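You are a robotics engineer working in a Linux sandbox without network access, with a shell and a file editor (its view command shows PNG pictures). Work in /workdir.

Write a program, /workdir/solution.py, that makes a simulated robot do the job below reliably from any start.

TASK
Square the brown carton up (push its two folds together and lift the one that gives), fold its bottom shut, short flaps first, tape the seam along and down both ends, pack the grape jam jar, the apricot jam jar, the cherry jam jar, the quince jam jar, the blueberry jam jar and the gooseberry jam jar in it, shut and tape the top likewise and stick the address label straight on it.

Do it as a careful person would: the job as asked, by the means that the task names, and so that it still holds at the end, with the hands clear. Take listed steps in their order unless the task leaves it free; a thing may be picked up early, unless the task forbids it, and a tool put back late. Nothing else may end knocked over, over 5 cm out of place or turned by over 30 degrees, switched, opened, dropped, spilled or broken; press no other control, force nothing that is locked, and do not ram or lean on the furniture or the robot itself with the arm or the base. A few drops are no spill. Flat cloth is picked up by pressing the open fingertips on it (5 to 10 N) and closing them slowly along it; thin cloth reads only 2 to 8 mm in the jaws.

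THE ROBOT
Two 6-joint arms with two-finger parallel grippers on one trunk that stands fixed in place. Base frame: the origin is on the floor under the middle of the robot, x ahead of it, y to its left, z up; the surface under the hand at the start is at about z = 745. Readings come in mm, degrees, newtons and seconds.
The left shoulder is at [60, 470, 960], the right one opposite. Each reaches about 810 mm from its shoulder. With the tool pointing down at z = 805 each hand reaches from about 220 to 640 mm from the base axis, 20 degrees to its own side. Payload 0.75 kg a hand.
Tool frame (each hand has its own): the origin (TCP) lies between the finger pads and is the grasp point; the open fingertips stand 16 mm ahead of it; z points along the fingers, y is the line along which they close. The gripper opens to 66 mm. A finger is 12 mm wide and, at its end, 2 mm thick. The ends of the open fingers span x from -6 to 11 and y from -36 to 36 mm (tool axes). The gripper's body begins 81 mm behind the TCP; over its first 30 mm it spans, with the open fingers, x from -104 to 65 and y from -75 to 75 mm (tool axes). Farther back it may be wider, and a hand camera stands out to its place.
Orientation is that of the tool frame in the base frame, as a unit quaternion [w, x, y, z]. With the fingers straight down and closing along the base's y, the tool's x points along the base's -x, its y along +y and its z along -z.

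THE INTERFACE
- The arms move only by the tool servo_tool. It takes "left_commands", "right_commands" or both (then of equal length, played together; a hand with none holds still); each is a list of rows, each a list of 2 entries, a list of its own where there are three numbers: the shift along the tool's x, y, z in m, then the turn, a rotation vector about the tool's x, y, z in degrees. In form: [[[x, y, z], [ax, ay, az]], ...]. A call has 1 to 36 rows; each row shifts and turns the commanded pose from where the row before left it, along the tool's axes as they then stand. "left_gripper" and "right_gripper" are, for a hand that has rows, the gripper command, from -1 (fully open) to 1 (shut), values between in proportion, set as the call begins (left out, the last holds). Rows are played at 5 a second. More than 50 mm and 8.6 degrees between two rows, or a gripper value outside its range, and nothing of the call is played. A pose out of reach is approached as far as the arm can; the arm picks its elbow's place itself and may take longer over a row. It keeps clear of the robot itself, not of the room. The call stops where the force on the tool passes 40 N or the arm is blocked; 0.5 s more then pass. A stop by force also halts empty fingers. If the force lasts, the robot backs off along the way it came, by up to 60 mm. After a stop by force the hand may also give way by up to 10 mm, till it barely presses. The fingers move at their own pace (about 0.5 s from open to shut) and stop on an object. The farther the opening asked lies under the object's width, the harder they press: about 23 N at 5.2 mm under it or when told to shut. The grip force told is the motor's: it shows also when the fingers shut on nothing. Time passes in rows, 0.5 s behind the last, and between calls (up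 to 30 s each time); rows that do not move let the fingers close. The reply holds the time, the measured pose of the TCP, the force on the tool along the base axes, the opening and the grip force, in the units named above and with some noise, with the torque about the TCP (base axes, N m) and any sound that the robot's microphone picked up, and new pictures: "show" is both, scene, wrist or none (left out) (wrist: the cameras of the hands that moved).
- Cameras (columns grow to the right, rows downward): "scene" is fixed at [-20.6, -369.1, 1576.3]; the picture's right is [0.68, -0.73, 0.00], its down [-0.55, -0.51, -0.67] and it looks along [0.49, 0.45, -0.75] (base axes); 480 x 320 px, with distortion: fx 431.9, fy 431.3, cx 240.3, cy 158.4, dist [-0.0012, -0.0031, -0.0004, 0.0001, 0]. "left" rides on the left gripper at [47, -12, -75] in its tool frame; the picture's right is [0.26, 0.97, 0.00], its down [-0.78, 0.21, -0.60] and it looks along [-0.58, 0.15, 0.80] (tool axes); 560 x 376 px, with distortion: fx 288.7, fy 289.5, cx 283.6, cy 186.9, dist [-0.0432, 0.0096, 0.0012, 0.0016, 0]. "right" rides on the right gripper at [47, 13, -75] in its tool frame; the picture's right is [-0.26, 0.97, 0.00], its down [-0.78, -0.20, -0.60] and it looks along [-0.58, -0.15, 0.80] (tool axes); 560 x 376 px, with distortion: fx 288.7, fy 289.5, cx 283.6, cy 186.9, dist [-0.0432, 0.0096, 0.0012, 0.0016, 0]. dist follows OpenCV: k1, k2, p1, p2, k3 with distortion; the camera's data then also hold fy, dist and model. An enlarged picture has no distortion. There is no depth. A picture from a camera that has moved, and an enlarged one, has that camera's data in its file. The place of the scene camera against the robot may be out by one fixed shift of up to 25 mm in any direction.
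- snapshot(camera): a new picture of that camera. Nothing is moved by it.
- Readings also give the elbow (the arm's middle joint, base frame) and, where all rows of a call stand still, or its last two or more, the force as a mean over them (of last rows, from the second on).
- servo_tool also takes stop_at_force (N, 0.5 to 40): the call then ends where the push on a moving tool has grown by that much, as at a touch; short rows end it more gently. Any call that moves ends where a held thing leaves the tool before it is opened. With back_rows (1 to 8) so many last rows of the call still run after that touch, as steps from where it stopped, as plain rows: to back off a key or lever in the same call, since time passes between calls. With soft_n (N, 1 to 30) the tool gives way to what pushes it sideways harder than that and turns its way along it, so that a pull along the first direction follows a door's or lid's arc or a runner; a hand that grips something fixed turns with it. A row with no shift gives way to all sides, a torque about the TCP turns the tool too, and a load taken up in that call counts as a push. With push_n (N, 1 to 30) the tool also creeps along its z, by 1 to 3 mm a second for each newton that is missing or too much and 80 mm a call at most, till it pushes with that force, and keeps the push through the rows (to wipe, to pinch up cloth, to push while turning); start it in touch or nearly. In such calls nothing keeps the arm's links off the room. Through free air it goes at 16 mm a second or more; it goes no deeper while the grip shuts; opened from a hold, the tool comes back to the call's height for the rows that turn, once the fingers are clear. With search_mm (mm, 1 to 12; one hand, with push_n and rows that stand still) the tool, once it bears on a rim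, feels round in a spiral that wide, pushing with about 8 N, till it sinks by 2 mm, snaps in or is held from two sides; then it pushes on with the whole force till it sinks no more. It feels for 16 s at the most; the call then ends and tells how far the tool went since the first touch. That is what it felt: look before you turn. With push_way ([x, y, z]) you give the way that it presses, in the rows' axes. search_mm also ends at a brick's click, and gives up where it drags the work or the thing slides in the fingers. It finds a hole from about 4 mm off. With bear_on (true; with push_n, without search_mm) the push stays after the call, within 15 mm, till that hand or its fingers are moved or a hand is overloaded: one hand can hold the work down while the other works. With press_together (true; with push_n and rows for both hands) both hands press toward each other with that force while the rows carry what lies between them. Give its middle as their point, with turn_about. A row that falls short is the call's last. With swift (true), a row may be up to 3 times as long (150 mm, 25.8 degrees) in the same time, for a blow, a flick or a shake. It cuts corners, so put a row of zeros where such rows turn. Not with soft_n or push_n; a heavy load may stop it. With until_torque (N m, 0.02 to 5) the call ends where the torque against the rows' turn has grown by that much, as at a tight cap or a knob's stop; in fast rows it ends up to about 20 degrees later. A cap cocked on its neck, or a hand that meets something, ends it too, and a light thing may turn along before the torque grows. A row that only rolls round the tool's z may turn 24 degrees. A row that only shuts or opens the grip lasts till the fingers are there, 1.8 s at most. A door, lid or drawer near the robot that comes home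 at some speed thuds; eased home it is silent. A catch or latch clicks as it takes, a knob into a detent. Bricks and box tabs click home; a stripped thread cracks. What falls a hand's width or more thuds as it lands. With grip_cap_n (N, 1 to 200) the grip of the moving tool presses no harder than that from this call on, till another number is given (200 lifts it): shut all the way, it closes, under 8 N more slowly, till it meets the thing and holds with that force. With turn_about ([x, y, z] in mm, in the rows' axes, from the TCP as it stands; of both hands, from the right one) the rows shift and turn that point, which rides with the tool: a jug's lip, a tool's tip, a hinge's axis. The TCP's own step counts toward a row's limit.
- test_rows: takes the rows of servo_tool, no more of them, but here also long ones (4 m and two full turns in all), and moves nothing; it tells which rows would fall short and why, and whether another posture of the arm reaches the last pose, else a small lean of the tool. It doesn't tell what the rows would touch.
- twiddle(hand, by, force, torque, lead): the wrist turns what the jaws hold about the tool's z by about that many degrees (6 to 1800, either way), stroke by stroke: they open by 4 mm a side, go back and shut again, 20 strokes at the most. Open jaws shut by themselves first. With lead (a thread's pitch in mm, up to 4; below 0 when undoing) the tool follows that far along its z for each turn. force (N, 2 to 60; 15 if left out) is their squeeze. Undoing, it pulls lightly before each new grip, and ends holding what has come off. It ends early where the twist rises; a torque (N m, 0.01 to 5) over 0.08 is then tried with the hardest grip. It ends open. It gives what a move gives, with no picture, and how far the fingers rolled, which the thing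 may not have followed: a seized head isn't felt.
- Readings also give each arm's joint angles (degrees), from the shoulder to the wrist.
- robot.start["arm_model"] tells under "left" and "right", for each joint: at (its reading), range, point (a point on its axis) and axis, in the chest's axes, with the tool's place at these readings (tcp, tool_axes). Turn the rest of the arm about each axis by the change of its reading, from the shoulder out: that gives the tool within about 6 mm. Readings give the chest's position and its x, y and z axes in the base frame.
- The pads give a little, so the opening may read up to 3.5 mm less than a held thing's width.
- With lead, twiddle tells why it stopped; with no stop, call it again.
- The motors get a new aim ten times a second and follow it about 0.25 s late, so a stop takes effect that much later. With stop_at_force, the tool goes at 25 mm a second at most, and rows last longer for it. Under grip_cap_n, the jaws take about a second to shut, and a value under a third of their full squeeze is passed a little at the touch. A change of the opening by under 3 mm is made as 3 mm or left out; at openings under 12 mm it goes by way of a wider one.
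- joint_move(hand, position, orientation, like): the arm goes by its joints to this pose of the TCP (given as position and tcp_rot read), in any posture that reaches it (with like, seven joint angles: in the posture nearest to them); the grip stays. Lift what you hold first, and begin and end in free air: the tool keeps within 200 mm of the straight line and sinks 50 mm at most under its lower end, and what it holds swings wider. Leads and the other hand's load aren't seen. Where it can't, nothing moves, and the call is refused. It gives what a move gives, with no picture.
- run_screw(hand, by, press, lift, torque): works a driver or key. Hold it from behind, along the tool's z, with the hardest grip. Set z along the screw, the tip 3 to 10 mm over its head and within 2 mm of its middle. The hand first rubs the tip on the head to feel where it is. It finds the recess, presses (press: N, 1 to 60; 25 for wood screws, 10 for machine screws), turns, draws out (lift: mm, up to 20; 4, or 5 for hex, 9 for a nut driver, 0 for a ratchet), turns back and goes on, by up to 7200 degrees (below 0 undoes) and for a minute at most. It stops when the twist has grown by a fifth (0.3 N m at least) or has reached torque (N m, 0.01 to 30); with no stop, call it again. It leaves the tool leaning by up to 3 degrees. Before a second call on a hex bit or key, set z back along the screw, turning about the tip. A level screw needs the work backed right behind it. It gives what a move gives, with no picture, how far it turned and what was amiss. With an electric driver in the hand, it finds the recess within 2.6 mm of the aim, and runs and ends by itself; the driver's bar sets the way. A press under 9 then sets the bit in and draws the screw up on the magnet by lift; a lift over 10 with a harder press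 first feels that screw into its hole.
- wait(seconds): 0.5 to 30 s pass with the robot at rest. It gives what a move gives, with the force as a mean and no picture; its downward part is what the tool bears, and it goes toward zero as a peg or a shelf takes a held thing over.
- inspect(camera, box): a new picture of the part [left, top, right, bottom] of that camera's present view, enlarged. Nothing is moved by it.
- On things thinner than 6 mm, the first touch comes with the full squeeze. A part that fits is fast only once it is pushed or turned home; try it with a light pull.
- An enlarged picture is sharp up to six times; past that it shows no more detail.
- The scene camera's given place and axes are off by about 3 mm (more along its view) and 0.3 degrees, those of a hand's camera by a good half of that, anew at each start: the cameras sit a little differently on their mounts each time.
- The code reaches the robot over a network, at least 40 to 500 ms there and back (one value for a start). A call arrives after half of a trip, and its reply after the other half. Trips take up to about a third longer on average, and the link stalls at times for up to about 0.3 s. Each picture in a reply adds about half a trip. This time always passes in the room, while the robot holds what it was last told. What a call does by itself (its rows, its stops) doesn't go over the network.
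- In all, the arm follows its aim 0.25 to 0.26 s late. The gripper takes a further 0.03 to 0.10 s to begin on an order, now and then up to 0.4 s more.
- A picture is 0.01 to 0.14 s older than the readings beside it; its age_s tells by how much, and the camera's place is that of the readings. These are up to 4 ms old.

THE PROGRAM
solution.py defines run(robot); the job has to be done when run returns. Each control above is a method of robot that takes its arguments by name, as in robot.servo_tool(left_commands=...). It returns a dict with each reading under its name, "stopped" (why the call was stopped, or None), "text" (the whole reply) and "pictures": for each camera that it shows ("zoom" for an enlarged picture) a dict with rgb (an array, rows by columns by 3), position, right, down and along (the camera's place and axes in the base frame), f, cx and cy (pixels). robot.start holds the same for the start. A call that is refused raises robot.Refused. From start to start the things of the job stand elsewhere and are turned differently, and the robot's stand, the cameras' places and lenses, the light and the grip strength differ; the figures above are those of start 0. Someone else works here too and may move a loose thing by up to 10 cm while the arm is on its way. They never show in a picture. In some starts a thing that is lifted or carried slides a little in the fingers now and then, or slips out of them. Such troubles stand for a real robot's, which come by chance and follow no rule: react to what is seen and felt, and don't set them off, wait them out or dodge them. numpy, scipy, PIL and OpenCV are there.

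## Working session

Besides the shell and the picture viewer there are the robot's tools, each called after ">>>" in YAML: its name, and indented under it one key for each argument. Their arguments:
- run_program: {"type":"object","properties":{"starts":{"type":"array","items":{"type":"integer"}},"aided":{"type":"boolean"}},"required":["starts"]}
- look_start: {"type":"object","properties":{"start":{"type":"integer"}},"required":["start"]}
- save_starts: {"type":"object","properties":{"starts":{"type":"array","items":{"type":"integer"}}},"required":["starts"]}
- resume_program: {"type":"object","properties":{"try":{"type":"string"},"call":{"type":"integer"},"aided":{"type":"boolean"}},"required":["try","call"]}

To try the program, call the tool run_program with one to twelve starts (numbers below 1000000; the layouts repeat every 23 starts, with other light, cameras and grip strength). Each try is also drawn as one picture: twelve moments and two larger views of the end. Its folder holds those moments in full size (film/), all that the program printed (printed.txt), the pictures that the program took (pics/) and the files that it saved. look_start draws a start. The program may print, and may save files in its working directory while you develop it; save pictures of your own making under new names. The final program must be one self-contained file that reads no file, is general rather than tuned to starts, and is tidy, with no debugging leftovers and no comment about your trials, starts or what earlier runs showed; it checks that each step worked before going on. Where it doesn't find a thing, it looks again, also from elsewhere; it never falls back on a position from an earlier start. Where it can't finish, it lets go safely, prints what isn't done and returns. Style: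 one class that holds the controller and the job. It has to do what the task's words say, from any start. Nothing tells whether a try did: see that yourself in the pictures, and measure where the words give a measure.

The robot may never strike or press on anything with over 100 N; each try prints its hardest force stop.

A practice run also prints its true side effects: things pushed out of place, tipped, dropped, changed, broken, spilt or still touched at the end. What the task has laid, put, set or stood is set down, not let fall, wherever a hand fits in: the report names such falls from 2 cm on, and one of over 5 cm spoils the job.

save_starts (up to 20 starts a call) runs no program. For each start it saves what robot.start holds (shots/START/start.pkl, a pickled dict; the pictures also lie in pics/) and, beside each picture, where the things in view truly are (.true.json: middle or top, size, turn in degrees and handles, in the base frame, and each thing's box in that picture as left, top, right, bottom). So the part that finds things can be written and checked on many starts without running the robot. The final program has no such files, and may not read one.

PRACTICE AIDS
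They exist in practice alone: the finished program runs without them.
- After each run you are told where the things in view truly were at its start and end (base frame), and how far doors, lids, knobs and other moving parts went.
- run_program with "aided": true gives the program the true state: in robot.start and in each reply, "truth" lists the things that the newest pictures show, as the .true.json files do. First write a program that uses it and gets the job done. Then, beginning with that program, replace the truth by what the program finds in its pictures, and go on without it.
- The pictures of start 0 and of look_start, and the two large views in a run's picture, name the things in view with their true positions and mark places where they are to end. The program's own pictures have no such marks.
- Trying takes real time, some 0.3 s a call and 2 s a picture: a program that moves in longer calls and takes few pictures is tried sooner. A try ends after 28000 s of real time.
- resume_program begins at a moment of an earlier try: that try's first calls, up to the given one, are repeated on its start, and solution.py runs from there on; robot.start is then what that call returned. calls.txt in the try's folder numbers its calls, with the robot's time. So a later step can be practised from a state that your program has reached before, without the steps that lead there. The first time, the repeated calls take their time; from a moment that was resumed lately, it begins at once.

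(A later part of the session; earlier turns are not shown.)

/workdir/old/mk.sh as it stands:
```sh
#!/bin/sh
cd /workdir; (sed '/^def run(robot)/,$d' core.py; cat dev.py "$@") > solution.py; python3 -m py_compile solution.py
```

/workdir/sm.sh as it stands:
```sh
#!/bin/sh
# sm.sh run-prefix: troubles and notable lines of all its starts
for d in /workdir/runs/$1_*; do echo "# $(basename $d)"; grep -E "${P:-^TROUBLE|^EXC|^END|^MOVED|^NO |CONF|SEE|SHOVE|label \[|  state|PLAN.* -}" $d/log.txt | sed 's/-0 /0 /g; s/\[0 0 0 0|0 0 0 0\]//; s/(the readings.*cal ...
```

```bash
cd /workdir; N=22 ./sm.sh 117; grep -h '  tape \|heard\|  seat' runs/117_start26/log.txt | head -14 | cut -c1-130
```

```text
# 117_start0
  CONF 404 47 y10.2 r90 k179.5 [-2 2 4 -6|1 -2 0 -1] 0.43/196 err 0 0 0 0 177 -2 2 4 -6
TROUBLE carry:1491/move:977/play:973/check:942  3 (right hand): the force on the tool passed its limit at 62 N call 56
  state 403 46 y10.3 r90 k2.1 [0 0 0 0|0 -2 0 0] z6 p-0
  CONF 406 42 y9.3 r90 k-1.5 [-8 -1 5 -5|1 -2 0 -1] 0.35/100 err 2 -4 -1 0 -4 -8 -1 5 -5
TROUBLE set_up:1580/open_up:1449/confirm:1325/check_place:1317 the carton isn't where it was call 77
  state 403 46 y10.3 r90 k2.1 [0 0 0 0|1 0 0 -1] z6 p-0
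  CONF 406 41 y9.0 r90 k-2.4 [-8 -1 5 -5|1 -2 0 -1] 0.38/100 err 3 -5 -1 0 -5 -8 -1 5 -5
  CONF 408 44 y8.1 r90 k-1.2 [-8 -1 5 -5|1 -2 0 -1] 0.34/50 err 3 -7 -1 0 -3 -8 -1 5 -5
TROUBLE set_up:1580/open_up:1459/confirm:1325/check_place:1317 the carton isn't where it was call 105
  state 405 51 y9.2 r90 k2.1 [0 0 0 0|1 0 0 -1] z6 p-0
MOVED apricot [348.0, 392.0, 783.0] [350.0, 400.0, 783.0] 179.0 178.0 call 114
  CONF 394 57 y9.0 r90 k-1.5 [-8 -1 5 -5|1 -2 0 -1] 0.42/69 err -7 -4 0 0 -4 -8 0 5 -4
TROUBLE lay_out:1375/slide:1429/confirm:1325/check_place:1317 the carton isn't where it was call 127
  state 402 61 y8.9 r90 k2.1 [0 -1 0 -1|0 -2 0 -0] z6 p0
  CONF 402 60 y9.9 r90 k182.4 [-1 1 3 -1|0 0 -1 -1] 0.36/207 err 0 -2 1 0 180 -1 1 3 0
TROUBLE carry:1491/move:977/play:973/check:942  3 (right hand): the force on the tool passed its limit at 68 N call 148
  state 402 61 y9.0 r90 k2.1 [0 0 0 -1|0 0 -1 -0] z6 p-0
END t283 calls 155 real 329 cpu 82
# 117_start21
  CONF 374 -31 y-2.1 r90 k1.8  0.82/82 err 8 -1 3 0 0 0 0 0 0
  CONF 376 -31 y-2.4 r90 k1.4  0.84/45 err 7 4 1 0 -1 0 0 0 0
  CONF 402 -91 y7.3 r90 k30.2 [-3 2 0 -0|-4 0 2 -7] 0.74/191 err 7 3 1 -1 -1 -4 2 1 -1
TROUBLE carry:1491/move:977/play:973/check:942  3 (right hand): the force on the tool passed its limit at 55 N call 134
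  state 395 -94 y6.3 r91 k30.8 [1 0 0 1|-4 0 2 -6] z40 p0
  CONF 402 -91 y7.0 r90 k29.5 [-3 6 -1 -1|-3 0 3 -7] 0.71/189 err 7 3 1 -1 -1 -4 5 0 -2
TROUBLE carry:1491/move:977/play:973/check:942  3 (right hand): the force on the tool passed its limit at 46 N call 149
  state 395 -94 y6.3 r91 k30.8 [1 0 0 1|-4 0 2 -7] z40 p0
  CONF 402 -90 y7.3 r90 k29.8 [-5 4 1 -1|-4 0 2 -7] 0.71/187 err 7 4 1 -1 -1 -6 4 1 -2
MOVED grape [380.0, 233.0, 783.0] [390.0, 249.0, 783.0] -81.0 -67.0 call 169
MOVED apricot [381.0, 143.0, 783.0] [402.0, 162.0, 783.0] -103.0 -104.0 call 169
TROUBLE wrapped:2286/set_up:1584 the carton doesn't stand call 182
  state 271 65 y96.9 r113 k160.1 [6 -5 15 -9|0 -1 1 0] z76 p3
TROUBLE wrapped:2286/set_up:1582/carry:1489/go:1136 the right hand can't reach its place call 198
  state 272 65 y96.8 r113 k160.1 [10 -5 22 -33|0 -1 1 0] z76 p3
TROUBLE wrapped:2286/set_up:1582/carry:1489/go:1136 the right hand can't reach its place call 214
  state 272 65 y96.8 r113 k160.1 [-4 -5 24 -34|0 -1 1 0] z76 p3
END t421 calls 221 real 563 cpu 100
# 117_start26
  PLAN left spread_flaps -6 [3, -30, 1]
  SEE find apricot 320 368 813 0.69/24 err -87 1 2
  SEE find apricot 321 367 814 0.71/48 err -86 0 3
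  SEE pack apricot 322 367 814 0.77/24 err -85 0 3
  SEE pack apricot 272 12 810 0.79/24 err -135 -355 -2
TROUBLE pack:2005/move:977/play:973/check:942  4 (left hand): the held thing left the tool call 606
  state 339 6 y-34.5 r0 k87.5 [1 -24 -8 -26|90 89 90 90] z50 p0
  SEE find quince 233 364 813 0.87/24 err -39 354 4
  SEE find quince 233 364 813 0.88/48 err -39 354 3
  SEE pack quince 234 364 813 0.88/24 err -38 354 3
  SEE pack quince 311 66 810 0.78/16 err 39 55 0
MOVED grape [375.0, -53.0, 781.0] [382.0, -59.0, 781.0] 101.0 102.0 call 686
  SEE find gooseberry 233 363 812 0.02/24 err -76 299 2
  SEE find gooseberry 233 364 812 0.03/48 err -76 300 3
  SEE find gooseberry 233 364 812 0.04/48 err -76 300 3
  SEE find gooseberry 233 363 812 0.03/48 err -76 299 2
  SEE find gooseberry 233 364 812 0.03/48 err -76 300 3
TROUBLE wrapped:2286/pack:1975/find:1282 the gooseberry isn't to be seen call 699
  state 342 5 y-34.6 r0 k87.3 [1 -25 -8 -26|90 89 90 89] z50 p-0
  SEE find gooseberry 233 363 812 0.02/24 err -76 299 2
  SEE find gooseberry 233 364 812 0.03/48 err -76 300 3
  SEE find gooseberry 233 364 812 0.04/48 err -76 300 3
# 117_start9
  CONF 363 50 y4.8 r90 k-0.3  0.48/107 err -3 0 0 0 -3 0 0 0 0
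  CONF 346 52 y4.0 r90 k39.0 [0 20 -3 -1|-1 0 1 0] 0.71/226 err -3 -2 0 0 0 0 20 -3 -1
  CONF 354 52 y88.3 r0 k47.6 [0 4 48 0|1 2 1 0] 0.66/296 err -3 -2 -1 0 -2 0 4 52 1
  SEE find tape gun 273 -475 15 0.83/50 err -12 -4 -1
  PLAN left spread_flaps -6 [3, -30, 1]
  SEE find apricot 354 404 812 0.46/24 err -1 -2 1
  SEE find quince 496 304 813 0.77/24 err 69 -52 1
  SEE find quince 497 303 812 0.87/48 err 70 -53 0
  SEE pack quince 497 303 812 0.88/24 err 70 -53 0
  SEE pack quince 305 70 809 0.84/18 err -122 -286 -2
  SEE find blueberry 551 377 812 0.47/24 err 0 -2 0
  SEE find gooseberry 500 301 812 0.08/24 err 192 229 2
  SEE find gooseberry 500 301 812 0.09/48 err 192 229 2
  SEE find gooseberry 500 302 812 0.09/48 err 192 230 2
  SEE find gooseberry 500 302 812 0.08/48 err 192 230 2
  SEE find gooseberry 500 301 812 0.09/48 err 192 229 3
TROUBLE wrapped:2286/pack:1975/find:1282 the gooseberry isn't to be seen call 731
  state 340 12 y-35.6 r0 k87.4 [1 -25 -8 -26|90 90 90 89] z50 p0
  SEE find gooseberry 499 301 812 0.08/24 err 191 229 2
  SEE find gooseberry 500 301 812 0.09/48 err 192 229 2
  SEE find gooseberry 500 302 812 0.09/48 err 192 230 2
  SEE find gooseberry 500 302 812 0.08/48 err 192 230 2
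  seat [46.5 -5.1 37.2] 0.28 true [51.  0. -8.] 37.2
heard ripripripriprip, rip, rip, ripripriprip, snap
  seat [47.5 -6.9 37.4] 0.37 true [49.  1. -9.] 36.8
  seat [ 46.5  -5.  -24.9] 0.11 true [50.  3. -7.] 36.8
  seat [46.4 -5.2 37. ] 0.26 true [49. -0. -8.] 36.5
heard ripripripriprip, rip, rip, ripripriprip, rip, snap
  seat [47.2 -5.3 38.8] 0.25 true [48.  1. -9.] 36.9
  seat [ 46.7  -5.1 -25. ] 0.10 true [50.  3. -7.] 36.9
  tape left [36. 34. 32. 30. 26. 22. 19. 13. 10.  5.  0. -5.]
  tape left [80. 79. 82. 79. 81.]
  tape right [70. 72. 72. 72. 74. 75. 74. 75. 77. 77. 77. 78.]
  tape right [97. 98. 95. 91. 90.]
  seat [46.4 -5.3 37.1] 0.29 true [49.  0. -8.] 36.2
heard ripripripriprip, rip, rip, ripriprip, riprip, snap
```

```bash
cd /workdir && wc -l p*.py dev2.py && cat mk.sh && ls runs | tail -20 && cat p1_geo.py
```

```text
   507 p1_geo.py
    85 p2_img.py
   271 p2b_fit.py
   293 p3_ctl.py
   175 p4_vis.py
   801 p5_job.py
    18 probe.py
   161 dev2.py
  2311 total
#!/bin/sh
# mk.sh ["RESUME=(..)"] : dev build
cd /workdir; (cat p1_geo.py p2_img.py p2b_fit.py p3_ctl.py p4_vis.py p5_job.py dev2.py; for a in "$@"; do echo "$a"; done) > solution.py; python3 -m py_compile solution.py
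114_start13
114_start14
114_start15
114_start16
114_start17
114_start18
114_start19
114_start20
114_start21
114_start22
115_start0
115_start21
115_start3
115_start9
116_start26
116_start9
117_start0
117_start21
117_start26
117_start9
"""Set up a flat carton, pack six jam jars in it, tape it shut and label it."""
from contextlib import suppress
from functools import cache, partial
from heapq import heappop, heappush
from itertools import product, takewhile

import cv2
import numpy as np
from scipy.spatial.transform import Rotation

HANDS = ("left", "right")
SIDE = {"left": -1, "right": 1}
EX, EY, EZ = np.eye(3)
TABLE = 745.0

# The arm: its six joints leave out the third reading, which never moves.
LIMITS = np.array([[-175, 175], [-104, 70], [2, 178], [-175, 175], [-105, 126], [-175, 175.0]])
PEDESTAL, UPPER_ARM, FOREARM, HAND, ELBOW_BEND = 127.0, 305.94, 300.0, 199.7, 11.31
FRICTION = np.array([0.245, 0.19, 0.41, 0.09, 0.09, 0.26])
FRICTION_OF_LOAD = np.array([0, 0.37, 0, 0, 0, 0])
SOFTNESS = np.array([0.65, 0.169, 0.144, 0.58, 0.412, 0.93])
LEVERS = np.array([8, 8, 6, 3, 3.5, 0.8])
TIP = np.array([3, 0, 16.0])
NO_LOAD = 0.0, np.zeros(3), np.zeros((0, 3))

# The carton: half its inner length and width, its board, and its flaps (long, short).
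LONG, SHORT, BOARD = 100.0, 70.0, 3.5
HINGE, FLAP = (48.5, 44.5), (70.0, 71.0)
OPEN, SPRUNG, SHUT = (0, 0, 0, 0), (52, 85, 52, 85), (90, 90, 90, 90)
WORK_YAW = -36.5
CARTON_SPREAD = np.array([15, 15, 8, 0, 10, 12, 12, 12, 12, 2, 2, 2, 2])

# The jars in the order of packing, and where they go in the carton.
JARS = ("grape", "apricot", "cherry", "quince", "blueberry", "gooseberry")
SLOTS = ((1, -1), (-1, -1), (1, 1), (-1, 1), (0, -1), (0, 1))
JAR_RADIUS, JAR_HEIGHT, LID_LEVEL = 25.0, 57.0, TABLE + 67

# The tape gun in its own frame: from the middle of the handle, x toward the roller and z along the roll's axis.
ROLL, ROLLER = np.array([129, 25.5, 0.0]), np.array([234.5, -34, 0.0])
GRASP = np.array([48, -7, 34.0])
GUN_LEVEL, GUN_MASS, GUN_CENTRE = TABLE + 29, 0.62, np.array([109, 28, 0.0])

LABEL_LENGTH, LABEL_WIDTH, LABEL_LEVEL = 114.0, 76.0, TABLE + 75

# Colours, as log ratios of red to green and green to blue: the table's, and for others their angle in that plane,
# how far it may be off and their least depth.
WOOD = np.array([0.33, 0.38])
HUES = {"grape": (-52, 40, 0.1), "apricot": (67, 16, 0.5), "cherry": (7, 28, 0.2), "quince": (88, 18, 0.3),
        "blueberry": (-116, 35, 0.15), "gooseberry": (126, 30, 0.2), "red": (7, 30, 0.2)}


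# ---------------------------------------------------------------------- vectors and poses

def vec(*a):
    return np.array(a, float)


def unit(v):
    return np.asarray(v, float) / np.linalg.norm(v)


def rot(axis, degrees=1.0):
    return cv2.Rodrigues(np.asarray(axis, float) * np.radians(degrees))[0]


def rotvec(R):
    return Rotation.from_matrix(R).as_rotvec(degrees=True)


def cos(degrees):
    return np.cos(np.radians(degrees))


def sin(degrees):
    return np.sin(np.radians(degrees))


def wrap(degrees):
    return (degrees + 180) % 360 - 180


def heading(yaw):
    return vec(cos(yaw), sin(yaw), 0)


def yaw_of(way):
    return np.degrees(np.arctan2(way[1], way[0]))


def slant(toward, lean):
    """The way down, leaning by so many degrees toward a level way."""
    return toward * sin(lean) - EZ * cos(lean)


def frame(z, x=None, y=None):
    """Axes with the given z, and x or y as near as may be to the one given."""
    z = unit(z)
    if x is None:
        x = np.cross(y, z)
    x = unit(x - z * (z @ x))
    return np.c_[x, np.cross(z, x), z]


def down(yaw=0.0, pitch=0.0, roll=0.0):
    """Tool axes with the fingers down; a negative pitch leans them toward the yaw's way."""
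    return rot(EZ, yaw) @ rot(EY, pitch) @ rot(EX, roll) @ np.diag([-1.0, 1, -1])


def tips_at(point, R):
    """The pose that has the middle of the fingertips at the point."""
    return point - R @ TIP, R


def moved(pose, by):
    return pose[0] + by, pose[1]


def backed(pose, distance):
    return moved(pose, -distance * pose[1][:, 2])


def fork(point, way, lean, side, roll, width):
    """The rear finger's pad at the point, to push along a level way; the hand leans back, and aside by `side`."""
    R = rot(way, side) @ frame(slant(way, lean), x=roll * np.cross(way, EZ))
    across = R[:, 1] * np.sign(R[:, 1] @ way)
    return tips_at(point + across * width / 2 + 6 * abs(sin(side)) * EZ, R)


def claw(point, way, aside, rise, roll):
    """One open finger's pad at the point, facing along the way and upward; the hand comes in from aside."""
    face = (way * cos(12) - aside * sin(12)) * cos(22) + EZ * sin(22)
    level = unit(np.cross(EZ, face))
    level *= np.sign(level @ aside)
    upward = np.cross(face, level)
    back = level * cos(rise) + upward * np.sign(upward[2]) * sin(rise)
    R = frame(-back * cos(5) - face * sin(5), y=roll * (face * cos(5) - back * sin(5)))
    return tips_at(point + R @ vec(-6 * np.sign(R[:, 0] @ way), 33 * roll, 0), R)


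def looking(hand, target, yaw, rise, distance):
    """The pose from which the hand's camera sees the target between the open fingers."""
    way, camera = slant(heading(yaw), 90 - rise), vec(47, 12.5 * SIDE[hand], -75)
    R = frame(way, y=heading(yaw + 90)) @ frame(6 * EZ - camera, y=EY).T
    return target - distance * way - R @ camera, R


def line(start, waypoints, step=30.0, turn=6.0, about=TIP):
    """Poses along straight legs, on which the tool point `about` moves evenly."""
    (p0, R0), poses = start, []
    for p, R in waypoints:
        v, a, b = rotvec(R0.T @ R), p0 + R0 @ about, p + R @ about
        n = int(np.ceil(max(1, np.linalg.norm(p - p0) / step, np.linalg.norm(v) / turn)))
        for t in np.arange(1, n + 1) / n:
            Rt = R0 @ rot(v, t)
            poses.append((a + (b - a) * t - Rt @ about, Rt))
        p0, R0 = p, R
    return poses


def best(options, score, enough=10.0):
    """The first option that scores enough, else the best one, with its score."""
    top = None, -9999.0
    for option in options:
        value = score(option)
        if value >= enough:
            return option, value
        if value > top[1] + 0.3:
            top = option, value
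    return top


# ---------------------------------------------------------------------- the arms

def arm_at(hand, tilt=(0, 0)):
    """An arm's side, shoulder and base axes, with its pedestal tilted about x and y."""
    axes = rot((*tilt, 0))
    return SIDE[hand], vec(60, -470 * SIDE[hand], 960 - PEDESTAL) + PEDESTAL * axes[:, 2], axes


AS_READ = {hand: arm_at(hand) for hand in HANDS}


def chain(arm, q):
    """Elbow, wrist, tool axes and joint axes at these joint angles."""
    s, shoulder, base = arm
    R1 = base @ rot(EZ, s * q[0])
    R3 = R1 @ rot(EY, q[1] + q[2])
    R4 = R3 @ rot(EZ, s * q[3])
    R = R4 @ rot(EY, q[4]) @ rot(EZ, s * q[5])
    elbow = shoulder + R1 @ vec(sin(q[1] + ELBOW_BEND), 0, cos(q[1] + ELBOW_BEND)) * UPPER_ARM
    axes = np.array([s * R1[:, 2], R1[:, 1], R1[:, 1], s * R3[:, 2], R4[:, 1], s * R[:, 2]])
    return elbow, elbow + R3[:, 2] * FOREARM, R, axes


def fk(arm, q):
    _, wrist, R, _ = chain(arm, q)
    return wrist + R[:, 2] * HAND, R


def ik(arm, pose, near=None, flip=0):
    """Joint angles for a pose: those nearest to `near`, else with the given wrist flip; None if out of reach."""
    (s, shoulder, base), (p, R) = arm, pose
    w = (p - R[:, 2] * HAND - shoulder) @ base
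    d = np.linalg.norm(w)
    if not 60 < d < UPPER_ARM + FOREARM - 1:
        return None
    lift = np.degrees(np.arccos((UPPER_ARM**2 + d * d - FOREARM**2) / (2 * UPPER_ARM * d)))
    bend = np.degrees(np.arccos((UPPER_ARM**2 + FOREARM**2 - d * d) / (2 * UPPER_ARM * FOREARM)))
    q1, q2, q3 = yaw_of(w), np.degrees(np.arccos(w[2] / d)) - lift - ELBOW_BEND, 180 - bend + ELBOW_BEND
    M = (base @ rot(EZ, q1) @ rot(EY, q2 + q3)).T @ R
    q4, q5, q6 = yaw_of(M[:, 2]), np.degrees(np.arccos(np.clip(M[2, 2], -1, 1))), yaw_of((-M[2, 0], M[2, 1]))
    both = [vec(s * q1, q2, q3, s * q4, q5, s * q6),
            vec(s * q1, q2, q3, s * wrap(q4 + 180), -q5, s * wrap(q6 + 180))]
    if near is None:
        return both[flip]
    return min((near + wrap(q - near) for q in both), key=lambda q: abs(q - near).sum())


def follow(arm, poses, q):
    """Joint angles along the poses, going on from q; None if one is out of reach."""
    angles = []
    for pose in poses:
        q = None if q is None else ik(arm, pose, q)
        if q is None:
            return None
        angles.append(q)
    return np.array(angles)


def margin(q):
    """Degrees left to the nearest joint limit."""
    return -999.0 if q is None else min((q - LIMITS[:, 0]).min(), (LIMITS[:, 1] - q).min())


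def comfort(angles):
    """How far a run of joint angles keeps from the limits, a straight wrist and a straight elbow."""
    if angles is None:
        return -999.0
    return 2 * min(margin(angles) - 6, (angles[:, 4] * np.sign(angles[0, 4])).min() - 10, angles[:, 2].min() - 28)


def sag(arm, q, load, push):
    """Degrees by which each joint gives way to gravity and to the tool's push.

    The load is a mass and its place in the tool; the push is a force in the base frame and its place in the tool.
    """
    elbow, wrist, R, axes = chain(arm, q)
    shoulder, weight = arm[1], -9.81 * EZ
    forces = [((shoulder + elbow) / 2, 0.55 * weight), ((elbow + wrist) / 2, 0.78 * weight),
              (wrist + R @ vec(-9, 0, 95), 0.87 * weight), (wrist + R @ (load[1] + HAND * EZ), load[0] * weight),
              (wrist + R @ (push[3:] + HAND * EZ), -push[:3])]
    places, forces = np.array(forces).transpose(1, 0, 2)
    pivots = zip([shoulder] * 2 + [elbow] + [wrist] * 3, (0, 0, 1, 2, 2, 2), axes)
    return SOFTNESS * [np.cross(places[k:] - pivot, forces[k:]).sum(0) @ axis for pivot, k, axis in pivots] / 1000


# ---------------------------------------------------------------------- shapes and distances

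def block(low, high, place=(0, 0, 0), axes=np.eye(3)):
    """A box from corner to corner in the given frame, as its middle, axes and half sizes."""
    low, high = vec(*low), vec(*high)
    return place + axes @ (low + high) / 2, axes, abs(high - low) / 2


def skin(blocks, spacing=20.0):
    """Points all over the faces of the blocks."""
    points = []
    for middle, axes, half in blocks:
        grid = np.stack(np.meshgrid(*[np.linspace(-1, 1, 2 + int(2 * h / spacing)) for h in half]), -1).reshape(-1, 3)
        points.append(middle + (grid[abs(grid).max(1) == 1] * half) @ axes.T)
    return np.concatenate(points)


def gaps(points, blocks):
    """Each point's distance from the nearest block; negative inside one."""
    out = np.full(len(points), 99.0)
    centre, radius = (points.max(0) + points.min(0)) / 2, np.linalg.norm(np.ptp(points, axis=0)) / 2
    for middle, axes, half in blocks:
        if (abs((centre - middle) @ axes) - half).max() < radius + 40:
            d = abs((points - middle) @ axes) - half
            out = np.minimum(out, np.sqrt((np.maximum(d, 0) ** 2).sum(1)) + np.minimum(d.max(1), 0))
    return out


# The gripper's body in the tool frame: rail, hand camera, depth camera and motor.
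BODY = [block((-22, -75, -108), (22, 75, -81)), block((20, -28, -104), (65, 28, -76)),
        block((-104, -23, -147), (-40, 23, -103)), block((-42, -32, -200), (28, 32, -108))]
BODY_SKIN = skin(BODY, 24)
PLATFORM = block((-300, -700, 774), (184, 700, 845))
TABLE_TOP = block((0, -900, TABLE - 99), (999, 900, TABLE))
GUN = [block((-65, -11, -15), (70, 11, 15)), block((70, -30, -29), (180, 78, 29)),
       block((150, -47, -29), (246, 0, 29))]


def bulk(name, x):
    """Blocks round the named thing, given its place and its yaw (of a jar: the height of its lid)."""
    place, axes = vec(*x[:2], TABLE), rot(EZ, x[2])
    if name in JARS:
        return [block((-23, -23, 0), (23, 23, x[2] - TABLE), place)]
    return {"tape gun": [(place + axes @ middle + (GUN_LEVEL - TABLE) * EZ, axes, half) for middle, _, half in GUN],
            "label": [block((-33, -60, 0), (85, 60, 75), place, axes), block((-57, -38, 71), (57, 38, 75), place, axes)],
            "board": [block((-135, -90, 0), (135, 90, 10), place, axes)],
            "leaflet": [block((0, -210, 0), (20, 210, 282), place, axes @ rot(EY, 20))]}[name]


def finger_skin(width):
    """Points on the edges of both tapered fingers, from their tips back."""
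    t = np.linspace(0, 90, 10)
    x, inner, outer = np.minimum(6 + 0.33 * t, 30), 0.09 * t, np.minimum(2 + 0.42 * t, 24)
    return np.stack([np.c_[TIP[0] + a * x, b * (width / 2 + y), TIP[2] - t]
                     for a in (-1, 1) for b in (-1, 1) for y in (inner, outer)], 1).reshape(-1, 3)


def clearance(arm, q, blocks, width=66.0):
    """The distance of hand and forearm from the blocks; only the fingers may come down to the table."""
    elbow, wrist, R, _ = chain(arm, q)
    hand = wrist + (np.r_[BODY_SKIN, finger_skin(width)] + HAND * EZ) @ R.T
    return min(gaps(hand, blocks).min(), gaps(np.linspace(wrist, elbow, 9), blocks).min() - 42,
               hand[:len(BODY_SKIN), 2].min() - TABLE)


def arm_blocks(arm, q):
    elbow, wrist, R, _ = chain(arm, q)
    p = wrist + HAND * R[:, 2]
    return [(p + R @ middle, R, half) for middle, _, half in BODY] + [
        block((-20, -45, -81), (20, 45, -20), p, R),
        block((-40, -40, -30), (40, 40, FOREARM), wrist, frame(elbow - wrist, x=EZ + 0.01))]


# ---------------------------------------------------------------------- the carton

def carton(x, y, yaw, roll=0, skew=90, upper=OPEN, lower=OPEN):
    """A carton's state. Its own z runs from the lower to the upper flaps; `skew` is 90 when it is square.

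    The flaps are given by how far they are folded in, on the walls at its -y, +x, +y and -x.
    """
    return vec(x, y, yaw, roll, skew, *upper, *lower)


def carton_corners(state):
    side = vec(cos(state[4]), sin(state[4]), 0)
    return [a * LONG * EX + b * SHORT * side for a, b in ((-1, -1), (1, -1), (1, 1), (-1, 1))]


def own_plates(state):
    """The four walls and the eight flaps as blocks, in the carton's own frame."""
    corners, walls, flaps = carton_corners(state), [], [[], []]
    for k in range(4):
        a, b = corners[k], corners[(k + 1) % 4]
        half, hinge = (LONG, SHORT)[k % 2], HINGE[k % 2]
        along = (b - a) / (2 * half)
        axes = np.array([[along[0], -along[1], 0], [along[1], along[0], 0], [0, 0, 1]])
        middle = (a + b) / 2 - BOARD / 2 * axes[:, 1]
        walls.append((middle, axes, vec(half, BOARD / 2, hinge)))
        for end, sign in enumerate((1, -1)):
            turned = axes @ rot(EX, -sign * state[5 + 4 * end + k])
            flaps[end].append((middle + sign * (hinge * EZ + FLAP[k % 2] / 2 * turned[:, 2]), turned,
                               vec(half - 2, BOARD / 2, FLAP[k % 2] / 2)))
    return walls + flaps[0] + flaps[1]


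def carton_pose(state, own=None):
    """The carton's middle and axes as it rests on the table."""
    K = rot(EZ, state[2]) @ rot(EX, state[3])
    lowest = min(K[2] @ middle - abs(K[2] @ axes) @ half for middle, axes, half in own or own_plates(state))
    return vec(state[0], state[1], TABLE - lowest), K


def plates(state):
    own = own_plates(state)
    M, K = carton_pose(state, own)
    return [(M + K @ middle, K @ axes, half) for middle, axes, half in own]


def hinge_of(M, way, long):
    """The middle of the upper hinge whose flap folds along the way."""
    return M - ((SHORT if long else LONG) + BOARD / 2) * way + HINGE[not long] * EZ


def on_flap(M, way, long, angle, radius):
    """A point on the outside of that flap, folded in by the angle."""
    return hinge_of(M, way, long) + rot(np.cross(EZ, way), angle) @ (radius * EZ - BOARD / 2 * way)


def pinching(state, flap, angle, radius, along, lean, roll):
    """The jaws on an upper flap of the upright carton, from above and leaning along the flap."""
    middle, axes, half = plates(state)[flap]
    way, edge = axes[:, 1], -axes[:, 0]
    turn = rot(edge, angle)
    return tips_at(middle + half[2] * EZ + turn @ (radius * EZ + along * edge),
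                   turn @ frame(slant(edge, lean), y=roll * way))


def changed(state, place=None, yaw=None, roll=None, skew=None, upper=None):
    new = state.copy()
    for part, value in ((slice(2), place), (2, yaw), (3, roll), (4, skew), (slice(5, 9), upper)):
        if value is not None:
            new[part] = value
    return new


def is_shut(state, lower=False):
    return state[5 + 4 * lower:9 + 4 * lower].min() > 72


def postures(state):
    """The ways in which the carton may have come to rest, were it let fall or knocked over."""
    x, y, yaw, _, skew = state[:5]
    if not is_shut(state) and not is_shut(state, lower=True):
        return [carton(x, y, yaw, roll, angle) for roll in (0, 90) for angle in (skew, 180 - skew)]
    return [carton(x, y, yaw, upper=upper, lower=lower) for upper, lower in ((SHUT, OPEN), (OPEN, SHUT), (SHUT, SHUT))] + [
        carton(x, y, yaw, 90, lower=SHUT)]


def outline(*states):
    return np.concatenate([skin(plates(state), 40) for state in states])


def ground(state):
    """The point of the table under the carton's middle, and the level ways along and across the carton."""
    return vec(state[0], state[1], TABLE), heading(state[2]), heading(state[2] + 90)


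def diagonal(skew):
    """The length of the diagonal between the two folds, and its angle from the long walls."""
    half = LONG * EX + SHORT * heading(skew)
    return 2 * np.linalg.norm(half), yaw_of(half)


# ---------------------------------------------------------------------- how the hands meet the carton

def squeezing(hand, turn, along, roll, state, gap=0, up=0):
    """Both open fingers against the edge of the flat that faces this way from its length."""
    middle, out, edge = ground(changed(state, yaw=state[2] + turn))
    half = LONG + SHORT + 2 if turn % 180 == 0 else HINGE[0] + FLAP[0]
    out = out * -SIDE[hand]
    return tips_at(middle + along * edge + (half + gap + 6) * out + (up + 1) * EZ, frame(slant(-out, 8), x=roll * out))


def pinning(side, state, lean, turn, roll, across, height):
    """The shut fingers, aslant, on the ledge by which the flat's lower flap juts out on the right (side 1) or left."""
    middle, u, v = ground(state)
    v = side * v
    way = rot(EZ, side * turn) @ v
    R = frame(slant(way, lean), x=roll * np.cross(way, EZ))
    return tips_at(middle - 80 * u - (across + 1 + 6 * abs(sin(turn))) * v + (height + 1.4) * EZ, R)


def hooking(side, aside, rise, state, angle, beyond=0, radius=2 * SHORT):
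    """One finger behind the flat's far fold, which has risen by the angle."""
    middle, u, v = ground(state)
    point = middle + (LONG - SHORT + beyond + radius * cos(angle)) * u + side * aside * v + radius * sin(angle) * EZ
    return claw(point, -u, side * v, rise, side)


def cradling(hand, place, skew, gap=0):
    """The half-open jaws round a fold of the standing tube, whose folds lie left and right of the place."""
    length, angle = diagonal(skew)
    out = -SIDE[hand] * heading(90 - angle + skew / 2)
    point = vec(*place, TABLE + 138) - SIDE[hand] * (length / 2 + gap) * EY
    R = frame(slant(-out, 60), x=-EZ)
    return tips_at(point + out * (BOARD - 13 * cos(skew / 2)) / sin(skew / 2) + 6 * R[:, 0] * np.sign(R[:, 0] @ out), R)


def carrying(start, end, lift, flap, along, turn, pitch, roll):
    """Poses that take an upper long flap in the jaws, lift the carton by it and set it down in another state.

    The jaws bend the flap outward: by the pitch as they take it, and then by as much as the carton's weight does.
    """
    own, outward = own_plates(start), (flap - 1) * EY
    point = own[flap][0] + vec(along, 0, HINGE[0] + 14)

    def holding(share, bend):
        (M, K), bent = carton_pose(start + (end - start) * share, own), rot(np.cross(EZ, outward), bend)
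        return tips_at(M + K @ point, K @ bent @ frame(rot(EY, turn) @ -EZ, y=roll * EY))

    taking, down_again = holding(0, pitch), moved(holding(1, 8), 3 * EZ + 10 * rot(EZ, end[2]) @ outward)
    held = [moved(holding(share, 10), lift * EZ) for share in np.linspace(max(pitch - 10, 0) / 90, 1, 10)]
    landing = moved(down_again, 14 * EZ - 14 * rot(EZ, end[2]) @ outward)
    return [moved(taking, 75 * carton_pose(start, own)[1][:, 2]), taking, *held, landing, down_again, backed(down_again, 80)]


def folding(M, way, long, width, along, lean, side, roll, angle, radius, out=0):
    """A finger's pad on the outside of a flap."""
    point = on_flap(M, way, long, angle, radius) + along * np.cross(EZ, way) - out * way
    return fork(point, way, lean, side, roll, width)


def creeping(M, way, along, side, roll, angle, radius, out=0, lean=None):
    """The shut fingers on the outside of a long flap, with the hand far over to one end of it."""
    edge = np.cross(EZ, way)
    lean = np.interp(angle, (0, 90), (28, 10)) if lean is None else lean
    point = on_flap(M, way, True, angle, radius) + along * edge - out * way + 6 * sin(side) * EZ
    return tips_at(point, rot(edge, -lean) @ frame(slant(edge, side), y=roll * way))


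def tipping(hand, roll, point, yaw, swing, gap):
    """A finger's pad on an end wall, level with the point."""
    way = -SIDE[hand] * heading(yaw)
    R = rot(heading(yaw), -swing) @ frame(slant(way, 30), x=roll * heading(yaw + 90))
    return tips_at(point - (LONG + BOARD + gap) * way + 33 * R[:, 1] * np.sign(R[:, 1] @ way), R)


def gun_axes(u, tilt):
    """The gun's axes as it runs against the way u, roller down; a negative tilt has the roller trail."""
    x, z = slant(-u, tilt), np.cross(u, EZ)
    return np.c_[x, np.cross(z, x), z]
```

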